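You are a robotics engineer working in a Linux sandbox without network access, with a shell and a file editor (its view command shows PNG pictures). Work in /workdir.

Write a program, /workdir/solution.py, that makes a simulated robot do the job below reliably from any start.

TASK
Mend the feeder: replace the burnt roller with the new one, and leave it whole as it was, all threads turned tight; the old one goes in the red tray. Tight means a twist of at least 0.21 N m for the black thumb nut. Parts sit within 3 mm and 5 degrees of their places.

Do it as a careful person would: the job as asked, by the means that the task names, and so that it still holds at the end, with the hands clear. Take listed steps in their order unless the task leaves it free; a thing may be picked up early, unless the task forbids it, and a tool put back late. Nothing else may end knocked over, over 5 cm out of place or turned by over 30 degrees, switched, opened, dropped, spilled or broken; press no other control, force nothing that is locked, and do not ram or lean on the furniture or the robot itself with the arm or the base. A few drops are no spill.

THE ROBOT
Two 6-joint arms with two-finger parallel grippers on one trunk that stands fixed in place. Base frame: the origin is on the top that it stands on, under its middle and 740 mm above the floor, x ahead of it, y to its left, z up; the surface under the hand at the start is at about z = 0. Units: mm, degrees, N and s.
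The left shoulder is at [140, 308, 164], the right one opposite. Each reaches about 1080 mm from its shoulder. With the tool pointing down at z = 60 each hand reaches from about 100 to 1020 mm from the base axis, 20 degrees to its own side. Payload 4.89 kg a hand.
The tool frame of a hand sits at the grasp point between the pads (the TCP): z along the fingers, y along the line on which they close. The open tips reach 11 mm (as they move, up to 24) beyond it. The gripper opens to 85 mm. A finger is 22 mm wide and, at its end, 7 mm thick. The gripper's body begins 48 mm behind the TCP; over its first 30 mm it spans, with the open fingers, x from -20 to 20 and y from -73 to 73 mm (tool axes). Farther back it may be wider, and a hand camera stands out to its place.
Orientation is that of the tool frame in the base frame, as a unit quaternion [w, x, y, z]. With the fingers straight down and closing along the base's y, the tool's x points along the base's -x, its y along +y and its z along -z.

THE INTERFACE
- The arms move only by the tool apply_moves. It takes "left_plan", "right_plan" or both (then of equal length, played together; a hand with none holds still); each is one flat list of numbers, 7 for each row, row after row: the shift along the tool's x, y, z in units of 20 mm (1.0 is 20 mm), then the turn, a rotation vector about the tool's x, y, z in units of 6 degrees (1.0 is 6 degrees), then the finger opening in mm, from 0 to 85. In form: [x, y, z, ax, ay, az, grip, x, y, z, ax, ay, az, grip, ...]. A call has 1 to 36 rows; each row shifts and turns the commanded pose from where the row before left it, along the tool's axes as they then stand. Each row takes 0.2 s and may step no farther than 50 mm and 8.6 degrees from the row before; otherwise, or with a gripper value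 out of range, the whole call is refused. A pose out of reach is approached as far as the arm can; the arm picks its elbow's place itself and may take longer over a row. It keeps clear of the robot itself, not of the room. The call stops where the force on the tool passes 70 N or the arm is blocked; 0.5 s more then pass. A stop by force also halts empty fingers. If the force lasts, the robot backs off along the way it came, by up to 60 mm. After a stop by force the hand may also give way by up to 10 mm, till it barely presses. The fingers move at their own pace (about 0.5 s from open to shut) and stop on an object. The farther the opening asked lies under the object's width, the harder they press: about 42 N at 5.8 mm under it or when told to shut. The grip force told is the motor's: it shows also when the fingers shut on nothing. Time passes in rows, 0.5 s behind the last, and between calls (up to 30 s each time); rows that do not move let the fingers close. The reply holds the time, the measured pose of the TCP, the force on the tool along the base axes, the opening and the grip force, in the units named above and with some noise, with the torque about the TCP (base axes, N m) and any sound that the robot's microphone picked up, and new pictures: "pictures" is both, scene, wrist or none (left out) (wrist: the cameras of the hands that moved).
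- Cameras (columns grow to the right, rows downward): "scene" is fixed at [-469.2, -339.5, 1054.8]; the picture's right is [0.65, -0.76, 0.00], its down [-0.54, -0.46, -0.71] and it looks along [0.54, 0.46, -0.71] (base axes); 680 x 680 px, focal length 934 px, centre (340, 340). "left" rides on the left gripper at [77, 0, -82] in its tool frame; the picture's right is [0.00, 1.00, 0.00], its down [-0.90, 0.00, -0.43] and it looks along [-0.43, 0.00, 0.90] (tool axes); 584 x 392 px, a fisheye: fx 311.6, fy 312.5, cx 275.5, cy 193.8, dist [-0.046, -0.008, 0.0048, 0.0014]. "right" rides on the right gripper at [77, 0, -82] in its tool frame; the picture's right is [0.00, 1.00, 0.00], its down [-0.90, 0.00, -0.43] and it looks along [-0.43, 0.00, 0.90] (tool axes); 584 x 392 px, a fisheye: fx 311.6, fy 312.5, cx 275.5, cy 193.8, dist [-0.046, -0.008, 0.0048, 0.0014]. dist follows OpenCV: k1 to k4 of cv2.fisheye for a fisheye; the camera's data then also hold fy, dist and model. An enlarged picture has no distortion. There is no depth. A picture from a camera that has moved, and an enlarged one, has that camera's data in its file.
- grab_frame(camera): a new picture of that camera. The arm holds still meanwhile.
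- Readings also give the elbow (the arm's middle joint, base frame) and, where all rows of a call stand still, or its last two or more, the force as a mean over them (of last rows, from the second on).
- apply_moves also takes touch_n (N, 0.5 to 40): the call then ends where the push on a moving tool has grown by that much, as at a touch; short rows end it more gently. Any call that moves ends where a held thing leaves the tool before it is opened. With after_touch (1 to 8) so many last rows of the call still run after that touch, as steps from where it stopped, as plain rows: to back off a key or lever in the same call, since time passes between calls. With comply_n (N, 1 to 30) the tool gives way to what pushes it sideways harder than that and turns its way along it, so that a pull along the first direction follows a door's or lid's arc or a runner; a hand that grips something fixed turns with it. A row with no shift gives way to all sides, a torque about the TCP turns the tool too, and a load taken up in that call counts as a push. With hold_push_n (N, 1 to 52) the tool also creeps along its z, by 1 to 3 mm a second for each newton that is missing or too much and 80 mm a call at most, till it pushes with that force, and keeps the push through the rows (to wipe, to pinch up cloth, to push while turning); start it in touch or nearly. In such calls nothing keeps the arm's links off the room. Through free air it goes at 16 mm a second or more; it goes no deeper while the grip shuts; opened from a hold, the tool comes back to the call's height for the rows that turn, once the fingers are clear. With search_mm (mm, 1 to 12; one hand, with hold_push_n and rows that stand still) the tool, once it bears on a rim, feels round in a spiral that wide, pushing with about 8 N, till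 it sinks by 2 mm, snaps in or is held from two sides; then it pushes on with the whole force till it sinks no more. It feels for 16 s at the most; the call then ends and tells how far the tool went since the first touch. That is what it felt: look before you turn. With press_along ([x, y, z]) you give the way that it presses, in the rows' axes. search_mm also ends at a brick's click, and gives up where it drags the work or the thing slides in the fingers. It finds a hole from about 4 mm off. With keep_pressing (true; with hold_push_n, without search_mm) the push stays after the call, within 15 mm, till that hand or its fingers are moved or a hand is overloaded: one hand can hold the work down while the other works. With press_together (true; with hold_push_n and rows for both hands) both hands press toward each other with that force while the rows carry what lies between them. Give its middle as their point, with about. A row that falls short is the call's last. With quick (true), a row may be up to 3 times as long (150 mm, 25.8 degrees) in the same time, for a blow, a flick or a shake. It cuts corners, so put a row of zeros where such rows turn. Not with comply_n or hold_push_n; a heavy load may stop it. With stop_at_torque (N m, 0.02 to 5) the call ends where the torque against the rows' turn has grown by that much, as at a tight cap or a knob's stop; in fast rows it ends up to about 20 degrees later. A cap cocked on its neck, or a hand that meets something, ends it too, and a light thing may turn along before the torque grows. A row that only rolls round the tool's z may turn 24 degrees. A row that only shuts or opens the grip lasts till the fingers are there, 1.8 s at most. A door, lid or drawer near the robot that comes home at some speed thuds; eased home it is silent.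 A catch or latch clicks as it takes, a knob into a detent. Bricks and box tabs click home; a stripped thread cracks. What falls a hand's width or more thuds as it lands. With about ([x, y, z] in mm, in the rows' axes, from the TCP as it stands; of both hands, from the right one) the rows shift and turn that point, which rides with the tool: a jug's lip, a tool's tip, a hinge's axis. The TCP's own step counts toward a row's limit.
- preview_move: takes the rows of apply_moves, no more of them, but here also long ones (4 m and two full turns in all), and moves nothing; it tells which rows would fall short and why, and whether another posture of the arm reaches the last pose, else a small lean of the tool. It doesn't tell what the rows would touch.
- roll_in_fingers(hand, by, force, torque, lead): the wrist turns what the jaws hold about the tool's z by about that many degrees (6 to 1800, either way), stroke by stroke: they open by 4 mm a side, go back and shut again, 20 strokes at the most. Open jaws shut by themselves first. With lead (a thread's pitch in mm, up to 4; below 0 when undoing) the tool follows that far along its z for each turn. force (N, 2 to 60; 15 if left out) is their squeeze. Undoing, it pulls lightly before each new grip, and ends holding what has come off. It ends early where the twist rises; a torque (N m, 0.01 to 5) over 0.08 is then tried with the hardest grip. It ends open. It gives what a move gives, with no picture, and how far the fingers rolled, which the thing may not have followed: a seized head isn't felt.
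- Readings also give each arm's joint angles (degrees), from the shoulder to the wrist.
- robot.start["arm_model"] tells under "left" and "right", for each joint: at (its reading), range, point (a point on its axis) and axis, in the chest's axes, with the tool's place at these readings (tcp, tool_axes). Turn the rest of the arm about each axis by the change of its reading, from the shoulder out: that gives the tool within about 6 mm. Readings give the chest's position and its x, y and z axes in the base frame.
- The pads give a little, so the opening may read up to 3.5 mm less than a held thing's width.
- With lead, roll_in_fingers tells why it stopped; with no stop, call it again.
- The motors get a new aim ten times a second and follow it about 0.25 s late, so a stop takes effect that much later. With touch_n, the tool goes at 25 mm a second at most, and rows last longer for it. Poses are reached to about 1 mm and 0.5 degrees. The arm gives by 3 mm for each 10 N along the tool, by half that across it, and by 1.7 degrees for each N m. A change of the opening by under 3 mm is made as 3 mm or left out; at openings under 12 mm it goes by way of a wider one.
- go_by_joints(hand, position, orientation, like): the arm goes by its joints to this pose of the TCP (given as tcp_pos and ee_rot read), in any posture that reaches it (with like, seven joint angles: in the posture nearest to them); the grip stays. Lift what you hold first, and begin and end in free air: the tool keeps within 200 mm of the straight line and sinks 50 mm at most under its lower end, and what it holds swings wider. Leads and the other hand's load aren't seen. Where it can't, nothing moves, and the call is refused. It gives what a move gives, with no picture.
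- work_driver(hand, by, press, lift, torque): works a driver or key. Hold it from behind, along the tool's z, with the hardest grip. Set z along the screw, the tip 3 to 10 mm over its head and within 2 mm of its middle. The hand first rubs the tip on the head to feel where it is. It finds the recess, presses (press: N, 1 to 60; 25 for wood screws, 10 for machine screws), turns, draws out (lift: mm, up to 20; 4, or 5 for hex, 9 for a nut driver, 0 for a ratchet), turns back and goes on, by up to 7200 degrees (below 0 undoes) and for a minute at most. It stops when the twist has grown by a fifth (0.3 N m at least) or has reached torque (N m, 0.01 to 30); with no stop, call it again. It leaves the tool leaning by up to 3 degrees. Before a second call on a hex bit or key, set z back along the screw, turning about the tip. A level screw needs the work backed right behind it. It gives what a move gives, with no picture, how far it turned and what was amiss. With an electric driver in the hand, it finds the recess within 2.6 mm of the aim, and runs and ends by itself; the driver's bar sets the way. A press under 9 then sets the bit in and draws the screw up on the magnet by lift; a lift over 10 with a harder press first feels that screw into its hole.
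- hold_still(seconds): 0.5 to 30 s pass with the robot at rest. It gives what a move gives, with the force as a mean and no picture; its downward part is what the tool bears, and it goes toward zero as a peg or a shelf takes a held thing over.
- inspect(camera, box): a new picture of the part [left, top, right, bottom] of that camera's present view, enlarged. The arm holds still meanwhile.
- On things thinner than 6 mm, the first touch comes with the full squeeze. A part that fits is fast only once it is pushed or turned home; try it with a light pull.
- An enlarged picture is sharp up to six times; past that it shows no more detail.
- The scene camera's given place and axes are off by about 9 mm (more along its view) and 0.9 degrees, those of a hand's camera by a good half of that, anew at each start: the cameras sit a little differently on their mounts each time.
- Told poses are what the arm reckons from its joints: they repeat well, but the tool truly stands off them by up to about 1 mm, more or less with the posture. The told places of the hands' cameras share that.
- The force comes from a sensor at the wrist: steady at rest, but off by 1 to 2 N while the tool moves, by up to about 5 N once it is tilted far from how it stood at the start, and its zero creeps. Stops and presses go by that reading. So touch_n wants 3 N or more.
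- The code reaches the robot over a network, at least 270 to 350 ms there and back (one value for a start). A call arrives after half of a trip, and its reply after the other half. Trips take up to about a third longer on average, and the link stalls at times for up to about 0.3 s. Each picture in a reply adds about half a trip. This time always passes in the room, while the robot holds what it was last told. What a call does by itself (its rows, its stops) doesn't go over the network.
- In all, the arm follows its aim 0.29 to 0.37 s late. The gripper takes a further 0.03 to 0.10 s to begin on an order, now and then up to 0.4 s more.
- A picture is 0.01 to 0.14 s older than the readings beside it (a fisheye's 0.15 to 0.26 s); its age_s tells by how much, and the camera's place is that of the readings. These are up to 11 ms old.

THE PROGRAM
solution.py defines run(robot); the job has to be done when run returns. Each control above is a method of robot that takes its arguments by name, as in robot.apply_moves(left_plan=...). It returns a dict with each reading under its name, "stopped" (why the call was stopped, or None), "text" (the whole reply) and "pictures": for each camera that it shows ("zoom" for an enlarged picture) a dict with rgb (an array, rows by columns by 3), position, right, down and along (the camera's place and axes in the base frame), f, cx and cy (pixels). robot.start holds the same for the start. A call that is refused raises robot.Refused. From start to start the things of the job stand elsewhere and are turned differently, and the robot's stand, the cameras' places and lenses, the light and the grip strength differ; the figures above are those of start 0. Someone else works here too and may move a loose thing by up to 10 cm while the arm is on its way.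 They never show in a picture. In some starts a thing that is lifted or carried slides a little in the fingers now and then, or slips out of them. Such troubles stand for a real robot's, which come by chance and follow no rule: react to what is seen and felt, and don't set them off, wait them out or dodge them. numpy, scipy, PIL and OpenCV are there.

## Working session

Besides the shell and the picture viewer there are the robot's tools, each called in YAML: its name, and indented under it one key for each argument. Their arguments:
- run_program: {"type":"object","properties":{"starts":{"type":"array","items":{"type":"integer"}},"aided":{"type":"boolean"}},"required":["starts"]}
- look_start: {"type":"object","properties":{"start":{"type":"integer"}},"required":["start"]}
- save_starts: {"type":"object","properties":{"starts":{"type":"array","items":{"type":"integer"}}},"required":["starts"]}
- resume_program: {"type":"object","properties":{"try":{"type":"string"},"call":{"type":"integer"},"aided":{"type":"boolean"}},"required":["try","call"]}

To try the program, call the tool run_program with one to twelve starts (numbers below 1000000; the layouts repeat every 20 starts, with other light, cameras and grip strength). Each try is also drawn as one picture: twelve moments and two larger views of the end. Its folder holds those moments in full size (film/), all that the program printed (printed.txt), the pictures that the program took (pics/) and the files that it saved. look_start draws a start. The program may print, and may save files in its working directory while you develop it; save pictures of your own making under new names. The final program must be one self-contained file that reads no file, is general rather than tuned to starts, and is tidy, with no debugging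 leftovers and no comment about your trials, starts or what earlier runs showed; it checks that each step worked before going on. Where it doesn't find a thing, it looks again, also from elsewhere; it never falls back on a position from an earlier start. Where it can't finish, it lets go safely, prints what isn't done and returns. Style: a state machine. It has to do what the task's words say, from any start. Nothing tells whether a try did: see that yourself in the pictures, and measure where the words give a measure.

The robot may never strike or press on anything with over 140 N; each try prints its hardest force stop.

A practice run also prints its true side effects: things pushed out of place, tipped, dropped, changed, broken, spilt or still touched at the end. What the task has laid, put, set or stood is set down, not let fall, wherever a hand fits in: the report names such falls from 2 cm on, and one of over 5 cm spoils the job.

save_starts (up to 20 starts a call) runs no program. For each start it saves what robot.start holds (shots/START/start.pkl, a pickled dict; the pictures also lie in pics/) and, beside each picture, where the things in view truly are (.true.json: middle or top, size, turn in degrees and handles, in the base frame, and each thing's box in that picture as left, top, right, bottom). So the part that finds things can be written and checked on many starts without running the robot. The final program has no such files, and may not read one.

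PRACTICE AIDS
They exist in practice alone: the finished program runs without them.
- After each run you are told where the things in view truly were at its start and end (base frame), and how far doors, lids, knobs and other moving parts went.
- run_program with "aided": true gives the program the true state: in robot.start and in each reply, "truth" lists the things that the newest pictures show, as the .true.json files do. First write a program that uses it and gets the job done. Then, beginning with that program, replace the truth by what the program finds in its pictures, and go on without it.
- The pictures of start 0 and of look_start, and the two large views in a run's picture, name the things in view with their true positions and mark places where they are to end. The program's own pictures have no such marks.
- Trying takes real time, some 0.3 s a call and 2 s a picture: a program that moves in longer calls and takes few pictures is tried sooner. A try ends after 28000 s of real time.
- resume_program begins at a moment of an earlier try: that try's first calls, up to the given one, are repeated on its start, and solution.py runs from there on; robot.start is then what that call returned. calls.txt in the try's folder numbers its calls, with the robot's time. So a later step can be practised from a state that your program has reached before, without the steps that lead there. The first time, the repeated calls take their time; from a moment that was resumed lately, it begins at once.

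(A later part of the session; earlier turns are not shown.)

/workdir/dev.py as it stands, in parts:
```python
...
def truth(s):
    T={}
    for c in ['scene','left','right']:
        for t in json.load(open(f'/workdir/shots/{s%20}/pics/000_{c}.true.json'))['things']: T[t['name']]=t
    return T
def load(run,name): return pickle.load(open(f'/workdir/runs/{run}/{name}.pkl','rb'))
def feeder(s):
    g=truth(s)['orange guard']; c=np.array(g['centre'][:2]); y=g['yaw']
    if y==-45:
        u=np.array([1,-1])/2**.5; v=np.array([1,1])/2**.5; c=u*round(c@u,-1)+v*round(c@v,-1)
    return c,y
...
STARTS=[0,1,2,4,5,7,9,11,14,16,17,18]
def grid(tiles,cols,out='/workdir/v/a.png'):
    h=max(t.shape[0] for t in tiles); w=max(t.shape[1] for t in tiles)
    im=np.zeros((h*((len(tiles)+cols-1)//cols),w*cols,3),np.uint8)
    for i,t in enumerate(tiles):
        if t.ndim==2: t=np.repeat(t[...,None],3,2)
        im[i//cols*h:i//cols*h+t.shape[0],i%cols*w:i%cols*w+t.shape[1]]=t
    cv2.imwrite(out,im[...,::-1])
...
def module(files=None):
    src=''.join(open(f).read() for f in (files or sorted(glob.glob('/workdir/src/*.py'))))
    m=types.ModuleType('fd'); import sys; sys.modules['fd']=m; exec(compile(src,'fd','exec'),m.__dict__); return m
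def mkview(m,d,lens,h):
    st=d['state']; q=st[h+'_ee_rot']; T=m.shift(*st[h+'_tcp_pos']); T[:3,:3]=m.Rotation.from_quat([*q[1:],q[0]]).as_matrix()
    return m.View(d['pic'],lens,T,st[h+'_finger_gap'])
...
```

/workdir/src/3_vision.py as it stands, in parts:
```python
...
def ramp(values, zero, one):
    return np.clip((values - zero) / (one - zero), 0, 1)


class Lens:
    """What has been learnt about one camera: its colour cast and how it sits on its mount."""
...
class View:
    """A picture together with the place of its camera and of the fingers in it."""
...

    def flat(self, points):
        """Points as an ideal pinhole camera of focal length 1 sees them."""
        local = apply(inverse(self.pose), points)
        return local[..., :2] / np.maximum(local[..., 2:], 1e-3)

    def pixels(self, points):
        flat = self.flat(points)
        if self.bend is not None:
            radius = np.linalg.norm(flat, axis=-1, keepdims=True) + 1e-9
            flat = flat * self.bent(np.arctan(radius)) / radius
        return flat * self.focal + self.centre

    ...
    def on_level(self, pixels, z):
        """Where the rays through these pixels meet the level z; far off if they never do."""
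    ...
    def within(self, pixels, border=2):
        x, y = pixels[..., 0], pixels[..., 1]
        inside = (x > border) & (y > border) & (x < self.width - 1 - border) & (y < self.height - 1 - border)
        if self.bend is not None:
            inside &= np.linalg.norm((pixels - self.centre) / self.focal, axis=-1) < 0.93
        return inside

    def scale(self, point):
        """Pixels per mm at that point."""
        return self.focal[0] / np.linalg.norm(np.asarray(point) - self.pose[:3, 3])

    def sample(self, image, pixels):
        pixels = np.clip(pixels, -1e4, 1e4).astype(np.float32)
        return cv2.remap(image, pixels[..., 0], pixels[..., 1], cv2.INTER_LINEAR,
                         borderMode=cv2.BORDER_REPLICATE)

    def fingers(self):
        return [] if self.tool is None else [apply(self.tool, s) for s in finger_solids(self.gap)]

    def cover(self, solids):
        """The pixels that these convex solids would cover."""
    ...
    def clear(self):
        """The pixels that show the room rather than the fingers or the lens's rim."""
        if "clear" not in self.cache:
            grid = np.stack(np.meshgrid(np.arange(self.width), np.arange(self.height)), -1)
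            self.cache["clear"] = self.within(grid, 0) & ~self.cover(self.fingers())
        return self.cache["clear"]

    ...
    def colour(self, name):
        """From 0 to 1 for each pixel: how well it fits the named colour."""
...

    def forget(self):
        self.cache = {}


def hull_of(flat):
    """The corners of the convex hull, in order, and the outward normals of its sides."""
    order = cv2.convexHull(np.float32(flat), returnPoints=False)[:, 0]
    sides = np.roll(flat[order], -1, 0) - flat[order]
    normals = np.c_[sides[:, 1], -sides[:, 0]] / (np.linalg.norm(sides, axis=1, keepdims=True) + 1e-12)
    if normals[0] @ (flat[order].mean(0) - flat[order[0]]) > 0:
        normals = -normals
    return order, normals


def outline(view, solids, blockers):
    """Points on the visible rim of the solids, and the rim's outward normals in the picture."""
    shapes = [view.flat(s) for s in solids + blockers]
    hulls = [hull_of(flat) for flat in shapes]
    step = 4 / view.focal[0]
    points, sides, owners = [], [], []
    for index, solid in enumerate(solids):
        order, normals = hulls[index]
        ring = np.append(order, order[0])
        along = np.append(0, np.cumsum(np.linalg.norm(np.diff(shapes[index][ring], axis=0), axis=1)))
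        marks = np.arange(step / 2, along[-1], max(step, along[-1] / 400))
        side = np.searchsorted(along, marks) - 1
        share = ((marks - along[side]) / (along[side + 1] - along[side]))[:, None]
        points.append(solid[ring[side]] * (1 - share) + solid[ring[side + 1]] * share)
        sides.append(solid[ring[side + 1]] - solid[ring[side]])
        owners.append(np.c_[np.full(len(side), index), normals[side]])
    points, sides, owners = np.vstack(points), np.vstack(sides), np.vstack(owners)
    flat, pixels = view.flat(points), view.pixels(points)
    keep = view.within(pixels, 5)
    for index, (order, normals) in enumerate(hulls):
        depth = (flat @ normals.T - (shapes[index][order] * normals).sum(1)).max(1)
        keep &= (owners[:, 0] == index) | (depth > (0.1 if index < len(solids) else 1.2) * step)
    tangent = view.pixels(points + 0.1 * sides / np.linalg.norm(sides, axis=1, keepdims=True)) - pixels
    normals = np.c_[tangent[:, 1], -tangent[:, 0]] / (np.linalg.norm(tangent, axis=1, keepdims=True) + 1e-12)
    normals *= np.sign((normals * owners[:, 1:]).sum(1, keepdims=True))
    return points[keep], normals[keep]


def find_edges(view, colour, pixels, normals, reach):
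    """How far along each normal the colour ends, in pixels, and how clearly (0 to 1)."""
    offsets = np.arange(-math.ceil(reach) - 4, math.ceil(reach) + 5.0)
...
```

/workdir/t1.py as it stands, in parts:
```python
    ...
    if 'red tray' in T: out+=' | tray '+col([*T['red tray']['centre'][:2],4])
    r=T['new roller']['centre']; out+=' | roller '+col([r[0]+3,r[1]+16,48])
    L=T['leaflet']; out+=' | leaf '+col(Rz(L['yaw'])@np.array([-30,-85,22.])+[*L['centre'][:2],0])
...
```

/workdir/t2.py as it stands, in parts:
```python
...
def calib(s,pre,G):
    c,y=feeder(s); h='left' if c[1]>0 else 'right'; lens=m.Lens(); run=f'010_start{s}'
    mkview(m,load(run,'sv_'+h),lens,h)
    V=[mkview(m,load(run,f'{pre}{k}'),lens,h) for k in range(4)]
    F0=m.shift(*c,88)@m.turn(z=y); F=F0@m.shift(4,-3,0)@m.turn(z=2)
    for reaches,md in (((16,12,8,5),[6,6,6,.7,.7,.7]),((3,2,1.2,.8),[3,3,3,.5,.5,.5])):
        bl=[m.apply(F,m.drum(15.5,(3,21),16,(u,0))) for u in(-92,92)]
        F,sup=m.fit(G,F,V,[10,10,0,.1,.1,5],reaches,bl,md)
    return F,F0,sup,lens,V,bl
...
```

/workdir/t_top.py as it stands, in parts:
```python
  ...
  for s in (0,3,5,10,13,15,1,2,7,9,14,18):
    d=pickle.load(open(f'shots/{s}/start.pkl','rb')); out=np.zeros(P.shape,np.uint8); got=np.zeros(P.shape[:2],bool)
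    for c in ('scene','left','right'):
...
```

View /workdir/v/a.png

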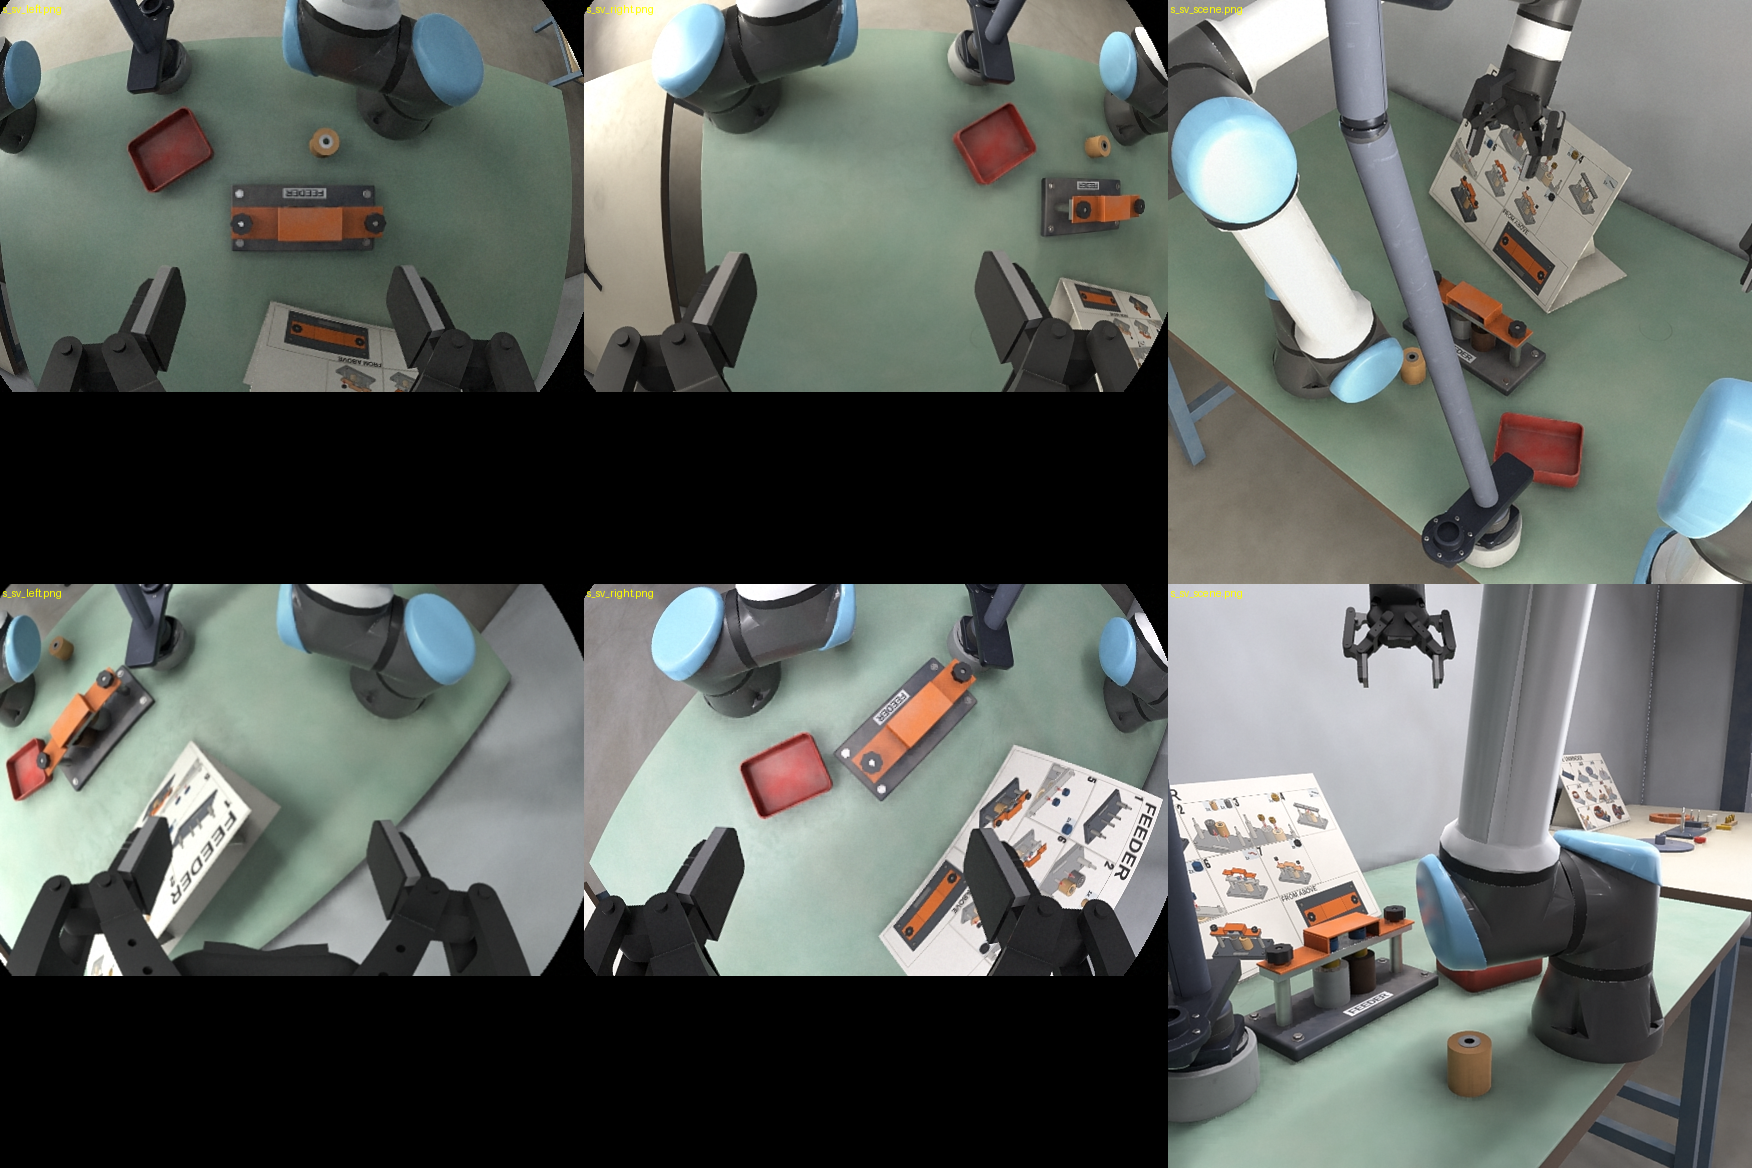

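```bash
cd /workdir && ls runs/006_start13/*.pkl runs/008_start13/*.pkl | xargs -n1 basename | tr '\n' ' ' && python3 - <<'E'
from dev import *
N=[('006_start13',n) for n in 'guard_held guard_parked caps cap0_held0 bar_full bar_held bar_parked open_mid collar_held0 collar_parked roller_held0 bare_mid'.split()]+[('008_start13',n) for n in 'nut_table nut_held0 nut_held nut_on'.split()]
t=[]
for r,n in N:
    im=load(r,n)['pic']['rgb']; im=cv2.resize(im,None,fx=400/im.shape[1],fy=400/im.shape[1],interpolation=cv2.INTER_AREA); cv2.putText(im,n,(4,14),0,.5,(255,255,0)); t.append(im)
grid(t,4)
E
python3 - <<'E'
import pickle
s=pickle.load(open('/workdir/shots/0/start.pkl','rb'))
print(s['arm_model']['right'])
print([k for k in s])
E
```

```text
bar_A.pkl bar_full.pkl bar_held.pkl bar_held0.pkl bar_mid.pkl bar_parked.pkl bare_full.pkl bare_mid.pkl bare_top.pkl cap0_held.pkl cap0_held0.pkl cap0_parked.pkl cap1_held.pkl cap1_held0.pkl cap1_parked.pkl caps.pkl collar_held.pkl collar_held0.pkl collar_parked.pkl guard_A.pkl guard_B.pkl guard_full.pkl guard_held.pkl guard_held0.pkl guard_parked.pkl open_A.pkl open_full.pkl open_mid.pkl roller_held.pkl roller_held0.pkl nut_held.pkl nut_held0.pkl nut_on.pkl nut_table.pkl {'at': [42.12, 9.14, 0.0, 77.86, 86.98, 90.0, 42.13], 'range': [[-170.0, 170.0], [-95.0, 112.0], [0.0, 0.0], [2.0, 164.0], [-66.0, 273.0], [-170.0, 170.0], [-175.0, 175.0]], 'point': [[60.0, -420.0, 0.0], [-32.6, -317.6, 0.0], [-32.6, -317.6, 0.0], [105.4, -369.5, 419.6], [395.7, -107.0, 440.2], [310.5, -12.8, 440.2], [384.7, 54.3, 340.2]], 'axis': [[0.0, 0.0, 1.0], [-0.6707, 0.7417, 0.0], [0.0, 0.0, 0.0], [-0.6707, 0.7417, 0.0], [0.6707, -0.7417, 0.0], [-0.7417, -0.6707, 0.0002], [-0.0002, -0.0001, -1.0]], 'slides': [False, False, False, False, False, False, False],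 'tcp': [384.7, 54.3, 198.1], 'tool_axes': [[-1.0, 0.0001, 0.0002], [0.0001, 1.0, -0.0001], [-0.0002, -0.0001, -1.0]]}
['stopped', 'text', 'time', 'left_tcp_pos', 'left_ee_rot', 'left_force', 'left_torque', 'left_finger_gap', 'left_finger_force', 'left_joint angles', 'left_elbow', 'right_tcp_pos', 'right_ee_rot', 'right_force', 'right_torque', 'right_finger_gap', 'right_finger_force', 'right_joint angles', 'right_elbow', 'chest position', 'chest axes', 'pictures', 'arm_model']
```

View /workdir/v/a.png

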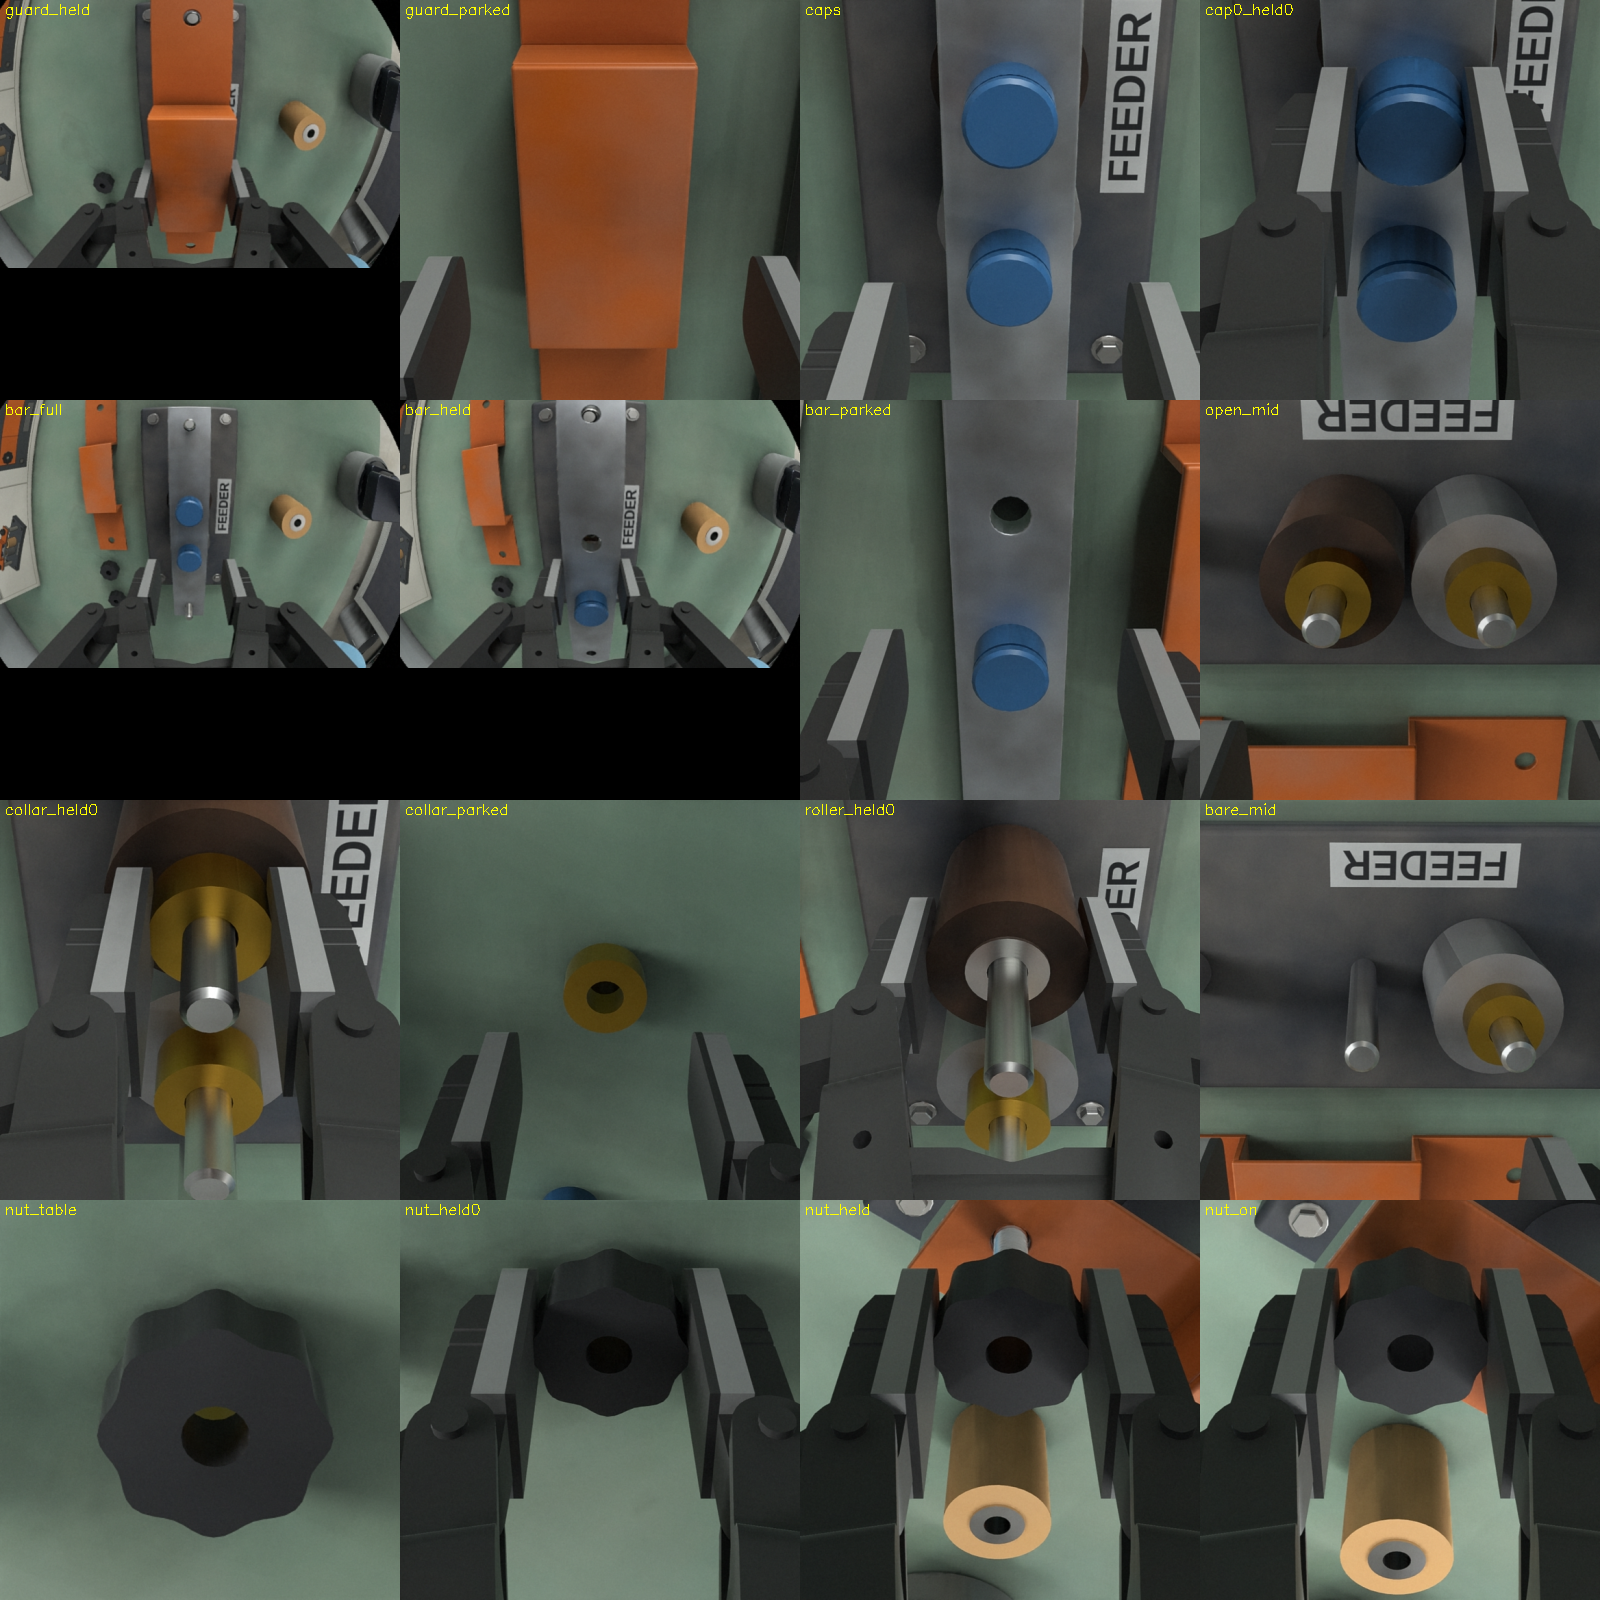

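```bash
cd /workdir && ls runs/010_start5/film | head -20; python3 - <<'E'
from dev import *
import pickle
m=module()
t=[]
for s in range(20):
    st=pickle.load(open(f'shots/{s}/start.pkl','rb')); v=m.View(st['pictures']['scene'],m.Lens())
    for h in('left','right'):
        p=np.array(st[h+'_tcp_pos'])+[0,0,110]; px=v.pixels(p); k=v.scale(p)
        if 80<px[0]<600 and 100<px[1]<600 and len(t)<8:
            r=int(190*k); M=np.float32([[200/r,0,200-px[0]*200/r],[0,200/r,200-px[1]*200/r]])
            im=cv2.warpAffine(v.raw,M,(400,400),flags=cv2.INTER_CUBIC)
            for q in([0,0,0],[-77,0,82],[0,0,100],[0,0,242]):
                a=M@[*v.pixels(np.array(st[h+'_tcp_pos'])+q),1]; cv2.circle(im,(int(a[0]),int(a[1])),2,(255,0,0),-1)
            cv2.putText(im,f'{s} {h}',(4,14),0,.5,(255,255,0)); t.append(im)
grid(t,4)
E
```

```text
00_0s.png
01_5s.png
02_7s.png
03_12s.png
04_18s.png
05_23s.png
06_38s.png
07_44s.png
08_50s.png
09_55s.png
10_61s.png
11_64s.png
```

View /workdir/v/a.png

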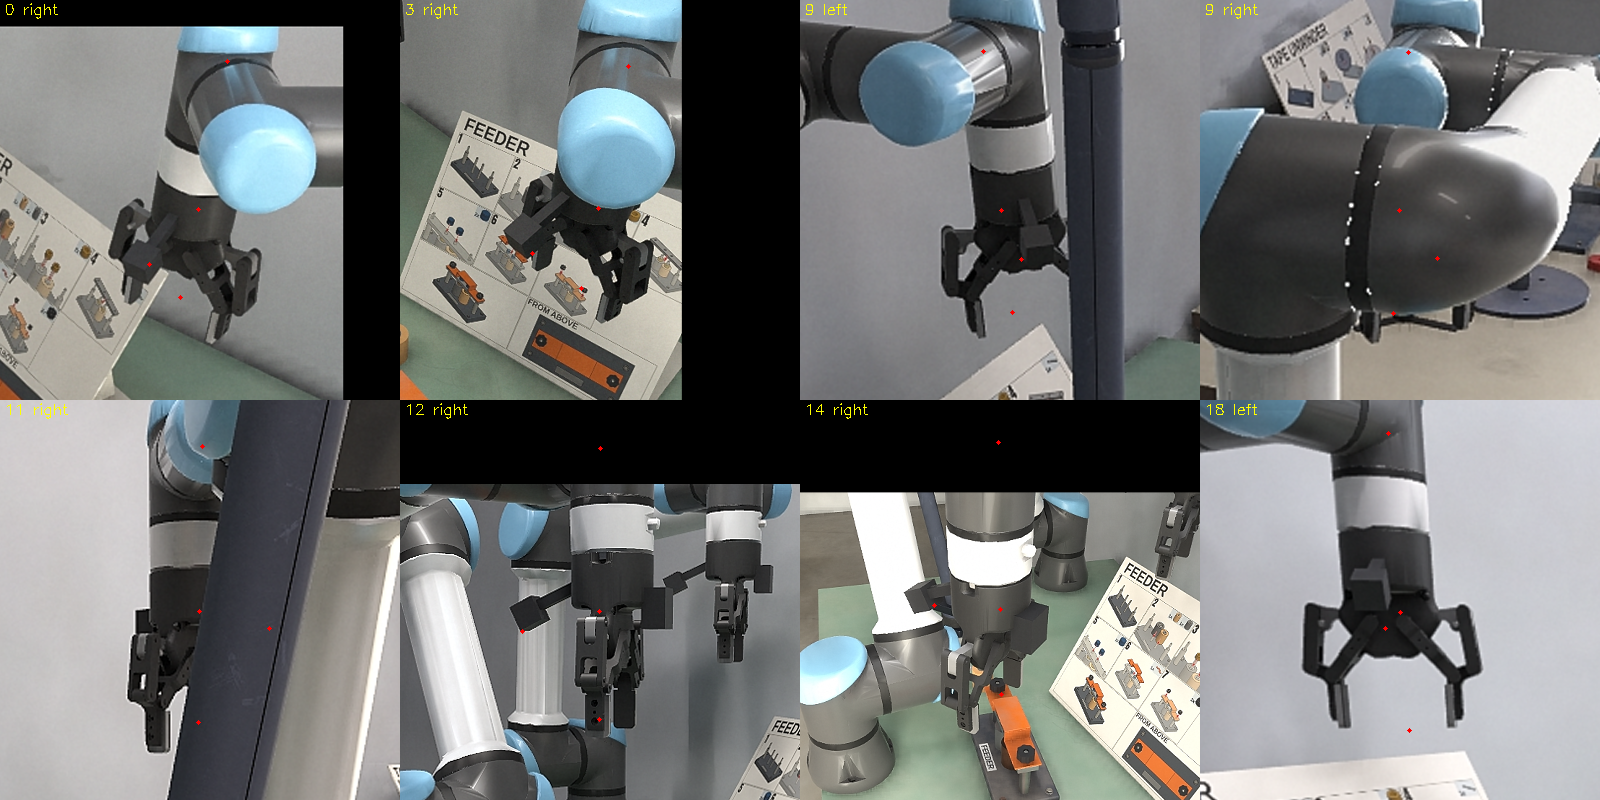

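```bash
cd /workdir && cat > src/1_shapes.py <<'E'
"""Mends the feeder: strips it, swaps the burnt roller for the new one and builds it up again.

The hand nearer to the feeder does the work while the other keeps out of the way. Things are
found by laying their known outlines on the hand camera's pictures, every route is checked
against a model of the room, and every contact is felt for. Job is the state machine.
"""
import copy
import math
from collections import namedtuple
from enum import Enum, auto

import cv2
import numpy as np
from scipy.spatial.transform import Rotation

# ------------------------------------------------------------------ geometry
# A pose is a 4 x 4 matrix. Lengths are mm, angles degrees.


def shift(x=0.0, y=0.0, z=0.0):
    pose = np.eye(4)
    pose[:3, 3] = x, y, z
    return pose


def turn(x=0.0, y=0.0, z=0.0):
    pose = np.eye(4)
    pose[:3, :3] = Rotation.from_rotvec([x, y, z], degrees=True).as_matrix()
    return pose


DOWN = turn(x=180)    # a tool that points straight down, with its camera toward +x


def inverse(pose):
    return np.linalg.inv(pose)


def apply(pose, points):
    return np.asarray(points, float) @ pose[:3, :3].T + pose[:3, 3]


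def spin_of(pose):
    return Rotation.from_matrix(pose[:3, :3]).as_rotvec(degrees=True)


def step_between(a, b):
    """The shift and the turn, in a's axes, that lead from a to b."""
    change = inverse(a) @ b
    return np.append(change[:3, 3], spin_of(change))


def nudged(pose, step):
    """The pose shifted by step[:3] and turned by step[3:], in its own axes."""
    return pose @ shift(*step[:3]) @ turn(*step[3:])


def differences(a, b):
    """The distance and the angle between two poses."""
    return np.linalg.norm(step_between(a, b).reshape(2, 3), axis=1)


def apart(a, b):
    """The distance between two poses, seen from above."""
    return float(np.hypot(*(a[:2, 3] - b[:2, 3])))


def raised(pose, by):
    return shift(z=by) @ pose


def at_height(pose, z):
    return raised(pose, z - pose[2, 3])


def heading(pose):
    return math.degrees(math.atan2(pose[1, 0], pose[0, 0]))


def lean_of(pose):
    """The angle between a pose's z axis and straight up."""
    return math.degrees(math.acos(np.clip(pose[2, 2], -1, 1)))


def wrap(angle, period=360.0):
    return (angle + period / 2) % period - period / 2


def line(start, goal, stride=30.0):
    """Evenly spaced poses from just after start up to goal."""
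    step, (length, angle) = step_between(start, goal), differences(start, goal)
    count = max(1, math.ceil(length / stride - 1e-6), math.ceil(angle / 8))
    return [nudged(start, step * k / count) for k in range(1, count + 1)]


def block(xs, ys, zs):
    return np.array([(x, y, z) for x in xs for y in ys for z in zs], float)


def drum(radius, zs, at=(0.0, 0.0), sides=40):
    a = np.arange(sides) * 2 * np.pi / sides
    return np.array([(at[0] + radius * c, at[1] + radius * s, z)
                     for z in zs for c, s in zip(np.cos(a), np.sin(a))])


def tip_reach(gap):
    """How far the finger tips stand beyond the grasp point at this opening."""
    return float(np.interp(gap, [0, 22, 29, 34, 43, 60, 72, 85],
                           [24.3, 24.1, 23.7, 23.3, 22.1, 19.1, 15.7, 10.8]))


def finger_solids(gap):
    """What the gripper hides from its own camera, in the tool's frame."""
    tip, solids = tip_reach(gap), [block((-20, 20), (-40, 40), (-75, -48))]
    for side in (-1, 1):
        def across(*outward):
            return [side * (gap / 2 + distance) for distance in outward]
        solids.append(block((-11.5, 11.5), across(0, 8), (tip - 38, tip + 0.3)))
        solids.append(block((-8, 8), across(6, 15), (tip - 38, tip - 4)))
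        solids.append(np.vstack([block((-18, 18), across(3, 32), (tip - 50, tip - 38)),
                                 block((-20, 20), (side * 12, side * 75), (-55,))]))
    return solids
E
cat > src/2_parts.py <<'E'


# ---------------------------------------------------------------- the things

class Kind:
    """The look of a thing, as convex solids in a frame that sits in the middle of its foot.

    period is the turn after which it looks the same (0 if it is round), tips the height over
    its foot at which the finger tips hold it, and holes the rims that show in its top. A drab
    thing is told from its background by contrast as much as by colour.
    """

    def __init__(self, name, colour, solids, period=0, tips=2.0, holes=(), drab=0.0):
        self.name, self.colour, self.solids, self.period = name, colour, solids, period
        self.tips, self.holes, self.drab = tips, holes, drab
        self.length, self.width, self.height = np.ptp(np.vstack(solids), axis=0)
        self.long = period == 180
        self.opening = self.width + 16

    def at(self, pose):
        return [apply(pose, solid) for solid in self.solids]


STUD, STUD_TOP = 92.0, 106.0      # the feeder's studs: how far from its middle, and how high
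SHAFT, SHAFT_TOP = 22.25, 98.0    # the rollers' shafts
PLATE_TOP, TRAY_FLOOR = 18.0, 4.0
PITCH = 1.25
TIGHT = 0.33                      # N m; well over what is asked, well under what the thread bears

NUT = Kind("thumb nut", "black",
           [drum(13.2, (4, 18), sides=24)]
           + [drum(3.5, (4, 18), (11.1 * math.cos(a), 11.1 * math.sin(a)), 12)
              for a in (np.arange(8) + 0.5) * np.pi / 4]
           + [drum(6.5, (0, 4), sides=12)], period=45, tips=3.3)
GUARD = Kind("guard", "orange",
             [block((side * 43, side * 108), (-22, 22), (0, 3)) for side in (-1, 1)]
             + [block((side * 43, side * 46), (-22, 22), (0, 24)) for side in (-1, 1)]
             + [block((-46, 46), (-22, 22), (21, 24))], period=180, tips=8.0,
             holes=[drum(4.5, (3,), (u, 0)) for u in (-STUD, STUD)])
CAP = Kind("cap", "blue", [np.vstack([drum(11, (0, 13)), drum(10, (14,))])])
BAR = Kind("bridge bar", "grey", [block((-108, 108), (-17, 17), (0, 10))], period=180, tips=2.5, drab=0.4,
           holes=[drum(r, (10,), (side * u, 0)) for r, u in ((4.5, STUD), (5.5, SHAFT)) for side in (-1, 1)])
COLLAR = Kind("collar", "brass", [drum(12, (0, 12))])
OLD_ROLLER = Kind("burnt roller", "brown", [drum(21.5, (0, 48))], tips=26.0, drab=0.2)
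NEW_ROLLER = Kind("new roller", "tan", [drum(21.5, (0, 48))], tips=26.0)
TRAY = Kind("red tray", "red",
            [np.vstack([drum(10, (0, 35), (x, y), 12) for x in (-55, 55) for y in (-40, 40)])], period=180)
FEEDER = Kind("feeder", "grey", [block((-125, 125), (-55, 55), (0, PLATE_TOP)),
                                 block((-108, 108), (-23, 23), (PLATE_TOP, 112))], period=180)
LEAFLET = Kind("leaflet", "white",
               [np.vstack([block((-210, 210), (-96.5, 96.5), (0,)), block((-210, 210), (40,), (265,))])],
               period=360)


class Place(Enum):
    FEEDER = "on the feeder"
    TABLE = "on the table"
    TRAY = "in the red tray"
    HAND = "in the hand"


class Thing:
    """One thing, where it was last seen, and its seat in the feeder's frame if it has one."""

    def __init__(self, kind, pose=None, place=Place.TABLE, seat=None):
        self.kind, self.pose, self.place, self.seat = kind, pose, place, seat
        self.fast = False
        self.tilts = None

    def solids(self):
        return self.kind.at(self.pose)
E
python3 - <<'E'
import re
s=open('/workdir/src/3_vision.py').read()
i=s.index('    def forget(self):')
s=s[:i].rstrip()+'\n'
s=s.replace('''    def flat(self, points):''','''    def moved(self, tool):
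        """The same camera, with no picture of its own, for another pose of the tool."""
        view = copy.copy(self)
        view.told, view.tool = tool @ inverse(self.tool) @ self.told, tool
        return view

    def flat(self, points):''')
s+='''

def hull_of(flat):
    """The corners of the convex hull, in order, and the outward normals of its sides."""
    order = cv2.convexHull(np.float32(flat), returnPoints=False)[:, 0]
    sides = np.roll(flat[order], -1, 0) - flat[order]
    normals = np.c_[sides[:, 1], -sides[:, 0]] / (np.linalg.norm(sides, axis=1, keepdims=True) + 1e-12)
    if normals[0] @ (flat[order].mean(0) - flat[order[0]]) > 0:
        normals = -normals
    return order, normals


def outline(view, kind, pose, blockers):
    """Points on a thing's visible rims, their outward normals in the picture, and which lie on holes."""
    solids, count = kind.at(pose), len(kind.solids)
    rims = solids + [apply(pose, hole) for hole in kind.holes]
    shapes = [view.flat(solid) for solid in rims + blockers]
    hulls = [hull_of(flat) for flat in shapes]
    step = 4 / view.focal[0]
    points, sides, owners = [], [], []
    for index, rim in enumerate(rims):
        order, normals = hulls[index]
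        ring = np.append(order, order[0])
        along = np.append(0, np.cumsum(np.linalg.norm(np.diff(shapes[index][ring], axis=0), axis=1)))
        marks = np.arange(min(step, along[-1]) / 2, along[-1], max(step, along[-1] / 400))
        side = np.searchsorted(along, marks) - 1
        share = ((marks - along[side]) / (along[side + 1] - along[side]))[:, None]
        points.append(rim[ring[side]] * (1 - share) + rim[ring[side + 1]] * share)
        sides.append(rim[ring[side + 1]] - rim[ring[side]])
        owners.append(np.c_[np.full(len(side), index), normals[side]])
    points, sides, owners = np.vstack(points), np.vstack(sides), np.vstack(owners)
    flat, pixels, on_hole = view.flat(points), view.pixels(points), owners[:, 0] >= count
    keep = view.within(pixels, 5)
    for index, (order, normals) in enumerate(hulls):
        outside = (flat @ normals.T - (shapes[index][order] * normals).sum(1)).max(1)
        if index < count:
            keep &= (owners[:, 0] == index) | on_hole | (outside > 0.02 * step)
        elif index >= len(rims):
            keep &= outside > 1.2 * step
    tangent = view.pixels(points + 0.1 * sides / np.linalg.norm(sides, axis=1, keepdims=True)) - pixels
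    normals = np.c_[tangent[:, 1], -tangent[:, 0]] / (np.linalg.norm(tangent, axis=1, keepdims=True) + 1e-12)
    normals *= np.sign((normals * owners[:, 1:]).sum(1, keepdims=True))
    return points[keep], normals[keep], on_hole[keep]


def find_edges(view, colour, drab, pixels, normals, reach):
    """How far along each normal the colour ends, in pixels, and how clearly (0 to 1)."""
    offsets = np.arange(-math.ceil(reach) - 4, math.ceil(reach) + 5.0)
    probes = pixels[:, None] + offsets[:, None] * normals[:, None]
    member, rgb = view.sample(view.colour(colour), probes), view.sample(view.rgb(), probes)
    ends = np.maximum(member[:, :-8], member[:, 1:-7]) - np.minimum(member[:, 8:], member[:, 7:-1])
    ends = np.clip(ends, drab[:, None], 1)
    slope = np.linalg.norm(rgb[:, 2:] - rgb[:, :-2], axis=2)
    score = ends * np.sqrt(slope[:, 3:-3]) * np.exp(-0.5 * (offsets[4:-4] / reach) ** 2)
    row, best = np.arange(len(pixels)), score.argmax(1)
    peak = best + 3
    for _ in range(2):
        peak = peak + np.stack([slope[row, peak + k] for k in (-1, 0, 1)]).argmax(0) - 1
    before, top, after = (slope[row, peak + k] for k in (-1, 0, 1))
    fine = np.clip(0.5 * (before - after) / np.minimum(before - 2 * top + after, -1e-6), -0.5, 0.5)
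    return offsets[peak + 1] + fine, ramp(ends[row, best], 0.1, 0.45) * ramp(top, 2.5, 7)


def fit(kind, pose, views, doubt, reaches, blockers=(), mount_doubt=(0,) * 6):
    """Lays a thing's outline on the pictures; returns its pose and the share of the rim that agrees.

    doubt tells how far the pose may be off in its own six axes, and reaches how far from the
    outline each round looks for edges. With mount_doubt, the camera's seat is corrected as well.
    """
    lens = views[0].lens
    sigma = np.array([*doubt, *mount_doubt], float)
    free = np.flatnonzero(sigma)
    first_mount, state, support = lens.mount, np.zeros(12), 0.0

    def misses(trial):
        lens.mount = nudged(first_mount, trial[6:])
        placed = nudged(pose, trial[:6])
        return np.concatenate([((view.pixels(apply(placed, points)) - found) * normals).sum(1) / scale
                               for view, points, normals, found, scale, _ in rims])

    for reach in reaches:
        placed, rims = nudged(pose, state[:6]), []
        for view in views:
            points, normals, on_hole = outline(view, kind, placed, view.fingers() + list(blockers))
            if len(points) > 8:
                pixels, scale = view.pixels(points), view.scale(placed[:3, 3])
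                off, clarity = find_edges(view, kind.colour, np.where(on_hole, 1, kind.drab),
                                          pixels, normals, max(2, reach * scale))
                rims.append((view, apply(inverse(placed), points), normals,
                             pixels + off[:, None] * normals, scale, clarity))
        if not rims:
            return placed, 0.0
        clarity = np.concatenate([rim[5] for rim in rims])
        grain = np.concatenate([np.full(len(rim[5]), max(reach * 0.35, 0.7 / rim[4])) for rim in rims])
        miss = misses(state)
        slopes = np.stack([(misses(state + 0.01 * np.eye(12)[k]) - miss) / 0.01 for k in free], 1)
        step = np.zeros(len(free))
        for _ in range(6):
            weight = 0.2 * clarity / grain ** 2 / (1 + ((miss + slopes @ step) / grain) ** 2 / 2) ** 2
            step = -np.linalg.solve(slopes.T @ (slopes * weight[:, None]) + np.diag(sigma[free] ** -2),
                                    slopes.T @ (weight * miss) + state[free] / sigma[free] ** 2)
        state[free] += step
        support = float(np.mean((np.abs(misses(state)) < 2 * grain) & (clarity > 0.3)))
    return nudged(pose, state[:6]), support


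def fit_standing(kind, pose, view, blockers, doubt=10.0):
    """Fits a thing that rests at a known height, so that only its place and its turn are open."""
    reaches = [reach for reach in (12, 9, 6, 4, 2.5) if reach <= doubt] + [1.5, 1, 0.7]
    sigma = (doubt, doubt, 0, 0, 0, 10 if kind.period else 0)
    seeds = (0, -15, 15) if kind is NUT else (0,)
    return max((fit(kind, pose @ turn(z=seed), [view], sigma, reaches, blockers) for seed in seeds),
               key=lambda result: result[1])


def find(kind, view, blockers, level=0.0):
    """Every place where a thing of this kind seems to stand in a wide view, as (score, pose)."""
    seen = view.clear() & ~view.cover(blockers)
    mask = cv2.morphologyEx(np.uint8((view.colour(kind.colour) > 0.5) & seen), cv2.MORPH_CLOSE, np.ones((3, 3)))
    count, labels, stats, _ = cv2.connectedComponentsWithStats(mask)
    for label in range(1, count):
        if stats[label, cv2.CC_STAT_AREA] < 25:
            continue
        blob = labels == label
        ground = view.on_level(np.argwhere(blob)[:, ::-1], level + 0.6 * kind.height)
        (x, y), (length, width), angle = cv2.minAreaRect(np.float32(ground[:, :2]))
        pose = shift(x, y, level) @ turn(z=angle if length >= width else angle + 90)
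        if math.hypot(x, y) < 1100 and 0.3 < blob.sum() / (view.cover(kind.at(pose)).sum() + 1) < 1.8:
            pose, support = fit_standing(kind, pose, view, blockers, 12)
            shape = view.cover(kind.at(pose))
            yield support * (shape & blob).sum() / (shape | blob).sum(), pose


def find_leaflet(views, feeder):
    """Tries the leaflet's face at every place behind the feeder; None if it fits nowhere."""
    def face(across, up):
        return np.array([(x, -96.5 + 0.457 * s, max(0.0, 0.889 * s)) for x in across for s in up])

    inner = np.vstack([face(range(-195, 196, 65), (12, 100, 200)), face((-195, 195), (50, 150))])
    outer = np.vstack([face(range(-195, 196, 65), (-30,)), face((-228, 228), (12, 50, 100, 150))])
    places = apply(feeder, [(u, v, 0) for u in range(-400, 401, 12) for v in range(150, 560, 12)])
    best = (0.4 * len(inner), None)
    for yaw in heading(feeder) + np.arange(-60, 61, 4):
        score = np.zeros(len(places))
        for view in views:
            sheet = np.float32(view.clear()) * (view.colour("white") - view.colour("green"))
            sheet = cv2.copyMakeBorder(sheet[1:-1, 1:-1], 1, 1, 1, 1, cv2.BORDER_CONSTANT)
            for sign, points in ((1, inner), (-1, outer)):
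                pixels = view.pixels(places[:, None] + apply(turn(z=yaw), points))
                score += sign * view.sample(sheet, pixels).sum(1)
        if score.max() > best[0]:
            best = (score.max(), shift(*places[score.argmax()]) @ turn(z=yaw))
    return best[1]


class Table:
    """A map of where bare table top has been seen."""

    CELL = 10.0
    CORNER = np.array([-500.0, -1200.0])

    def __init__(self):
        x, y = np.meshgrid(np.arange(170), np.arange(240), indexing="ij")
        self.cells = np.dstack([x * self.CELL + self.CORNER[0], y * self.CELL + self.CORNER[1], 0 * x])
        self.bare = np.zeros(x.shape, bool)

    def read(self, view, blockers=()):
        """Which cells the view shows, and which of them are green."""
        pixels = view.pixels(self.cells)
        shown = view.sample(np.float32(view.clear() & ~view.cover(blockers)), pixels) > 0.99
        shown &= view.within(pixels) & (np.linalg.norm(view.flat(self.cells), axis=-1) < 1.8)
        return shown, shown & (view.sample(cv2.GaussianBlur(view.colour("green"), (0, 0), 1.5), pixels) > 0.5)

    def add(self, view):
        self.bare |= self.read(view)[1]

    def room_at(self, points):
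        """How far the bare top reaches round each point."""
        tidy = cv2.medianBlur(np.uint8(self.bare), 3)
        room = cv2.distanceTransform(np.pad(tidy[1:-1, 1:-1], 1), cv2.DIST_L2, 5) * self.CELL
        index = np.int32(np.round((np.asarray(points)[..., :2] - self.CORNER) / self.CELL))
        return room[np.clip(index[..., 0], 0, room.shape[0] - 1), np.clip(index[..., 1], 0, room.shape[1] - 1)]
'''
open('/workdir/src/3_vision.py','w').write(s)
E
cat >> dev.py <<'E'
def draw(m,v,kind,pose,blockers=(),size=None,fingers=True,im=None):
    im=v.raw.copy() if im is None else im
    P,N,H=m.outline(v,kind,pose,v.fingers()+list(blockers))
    for p in (v.pixels(P) if len(P) else []): cv2.circle(im,(int(p[0]*8),int(p[1]*8)),4,(0,255,255),-1,cv2.LINE_AA,3)
    if fingers and v.tool is not None:
        c,_=cv2.findContours(np.uint8(v.cover(v.fingers())),cv2.RETR_LIST,cv2.CHAIN_APPROX_NONE); cv2.drawContours(im,c,-1,(255,0,255),1)
    if size: im=cv2.resize(im,None,fx=size/im.shape[1],fy=size/im.shape[1],interpolation=cv2.INTER_AREA)
    return im
E
cat > t3.py <<'E'
from dev import *
import time
m=module(); tiles=[]
for s in STARTS:
    t0=time.time()
    c,y=feeder(s); h='left' if c[1]>0 else 'right'; L={k:m.Lens() for k in('left','right')}; run=f'010_start{s}'
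    V=[mkview(m,load(run,'sv_'+k),L[k],k) for k in L]
    G=sorted((r for v in V for r in m.find(m.GUARD,v,[],88)),key=lambda r:-r[0])
    F=m.at_height(G[0][1],0)
    if F[:2,1]@F[:2,3]<0: F=F@m.turn(z=180)
    lf=m.find_leaflet(V,F); T=truth(s)
    o=f'{s:2d} G {[round(g[0],2) for g in G]} e{np.round(F[:2,3]-c)} {m.heading(F)-y:.1f} | leaf e{np.round(lf[:2,3]-T["leaflet"]["centre"][:2])} {m.wrap(m.heading(lf)-T["leaflet"]["yaw"]):.0f}'
    V+=[mkview(m,load(run,f'cal{k}'),L[h],h) for k in (0,2)]
    bl=m.FEEDER.at(F)+m.LEAFLET.at(lf)
    for K,n in((m.NEW_ROLLER,'new roller'),(m.TRAY,'red tray')):
        R=sorted((r for v in V for r in m.find(K,v,bl)),key=lambda r:-r[0])
        o+=f' | {n} '+' '.join(f"{r[0]:.2f}({np.hypot(*(r[1][:2,3]-T[n]['centre'][:2])) if n in T else -1:.0f})" for r in R)
    tb=m.Table()
    for v in V: tb.add(v)
    im=np.uint8(np.clip(tb.room_at(tb.cells)*2,0,200)+tb.bare*50); tiles.append(cv2.resize(im[::-1,::-1],None,fx=1.6,fy=1.6,interpolation=0))
    print(o,f'{time.time()-t0:.1f}s')
grid(tiles,4)
E
python3 t3.py
```

```text
 0 G [np.float64(0.74), np.float64(0.64)] e[7. 6.] 0.0 | leaf e[ 4. 12.] 1 | new roller 0.73(11) 0.70(12) 0.64(10) 0.60(10) 0.42(667) 0.01(73) | red tray 0.92(8) 0.50(14) 0.48(11) 0.39(13) 2.7s
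 1 G [np.float64(0.69), np.float64(0.59)] e[-2.  2.] 0.4 | leaf e[-10.   5.] -1 | new roller 0.80(2) 0.73(4) 0.64(3) | red tray 0.91(5) 0.82(2) 0.49(2) 2.1s
 2 G [np.float64(0.77), np.float64(0.63)] e[-1. -0.] -0.1 | leaf e[-6.  5.] -1 | new roller 0.75(1) 0.74(3) 0.69(0) 0.59(2) | red tray 0.80(1) 0.60(2) 0.59(2) 0.05(32) 1.8s
 4 G [np.float64(0.73), np.float64(0.71)] e[-0.  3.] -0.0 | leaf e[-1. -2.] -1 | new roller 0.71(3) 0.71(5) 0.68(2) 0.53(7) 0.01(701) | red tray 0.61(-1) 0.58(-1) 0.43(-1) 0.43(-1) 1.9s
 5 G [np.float64(0.72), np.float64(0.62)] e[-3.  7.] 0.4 | leaf e[-2. 16.] 0 | new roller 0.72(7) 0.64(7) 0.63(8) 0.55(18) | red tray 0.59(7) 0.55(5) 0.00(45) 1.9s
 7 G [np.float64(0.76), np.float64(0.61)] e[-4.  3.] 0.3 | leaf e[-5.  5.] -1 | new roller 0.66(7) 0.65(12) 0.65(6) | red tray 0.61(-1) 0.44(-1) 1.8s
 9 G [np.float64(0.71), np.float64(0.65)] e[-7. -6.] -0.5 | leaf e[-6. -6.] -4 | new roller 0.63(9) 0.60(11) | red tray 0.37(12) 0.33(13) 0.28(8) 0.16(14) 1.8s
11 G [np.float64(0.72), np.float64(0.71)] e[-4. -1.] -0.6 | leaf e[ 1. -1.] -1 | new roller 0.71(5) 0.68(6) 0.66(4) 0.55(6) 0.00(768) | red tray 0.72(5) 0.68(5) 0.45(5) 0.43(4) 2.2s
14 G [np.float64(0.73), np.float64(0.33)] e[-2.  6.] 0.3 | leaf e[-13.  11.] 2 | new roller 0.73(6) 0.67(7) 0.66(3) | red tray 0.43(9) 1.8s
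16 G [np.float64(0.74), np.float64(0.7)] e[-2.  1.] -0.1 | leaf e[-8. -7.] 3 | new roller 0.78(12) 0.71(7) 0.70(10) 0.00(1066) 0.00(1037) | red tray 0.84(-1) 0.66(-1) 0.46(-1) 0.42(-1) 2.9s
17 G [np.float64(0.71), np.float64(0.67), np.float64(0.24)] e[ 1. -1.] 0.3 | leaf e[ 5. -9.] -3 | new roller 0.69(2) 0.66(4) 0.53(8) 0.00(1097) | red tray 0.72(8) 0.51(4) 0.48(5) 3.3s
18 G [np.float64(0.77), np.float64(0.19)] e[-1. -3.] -0.0 | leaf e[2. 4.] 2 | new roller 0.66(2) 0.55(10) | red tray 0.90(-1) 0.70(-1) 0.64(-1) 0.42(-1) 2.4s
```

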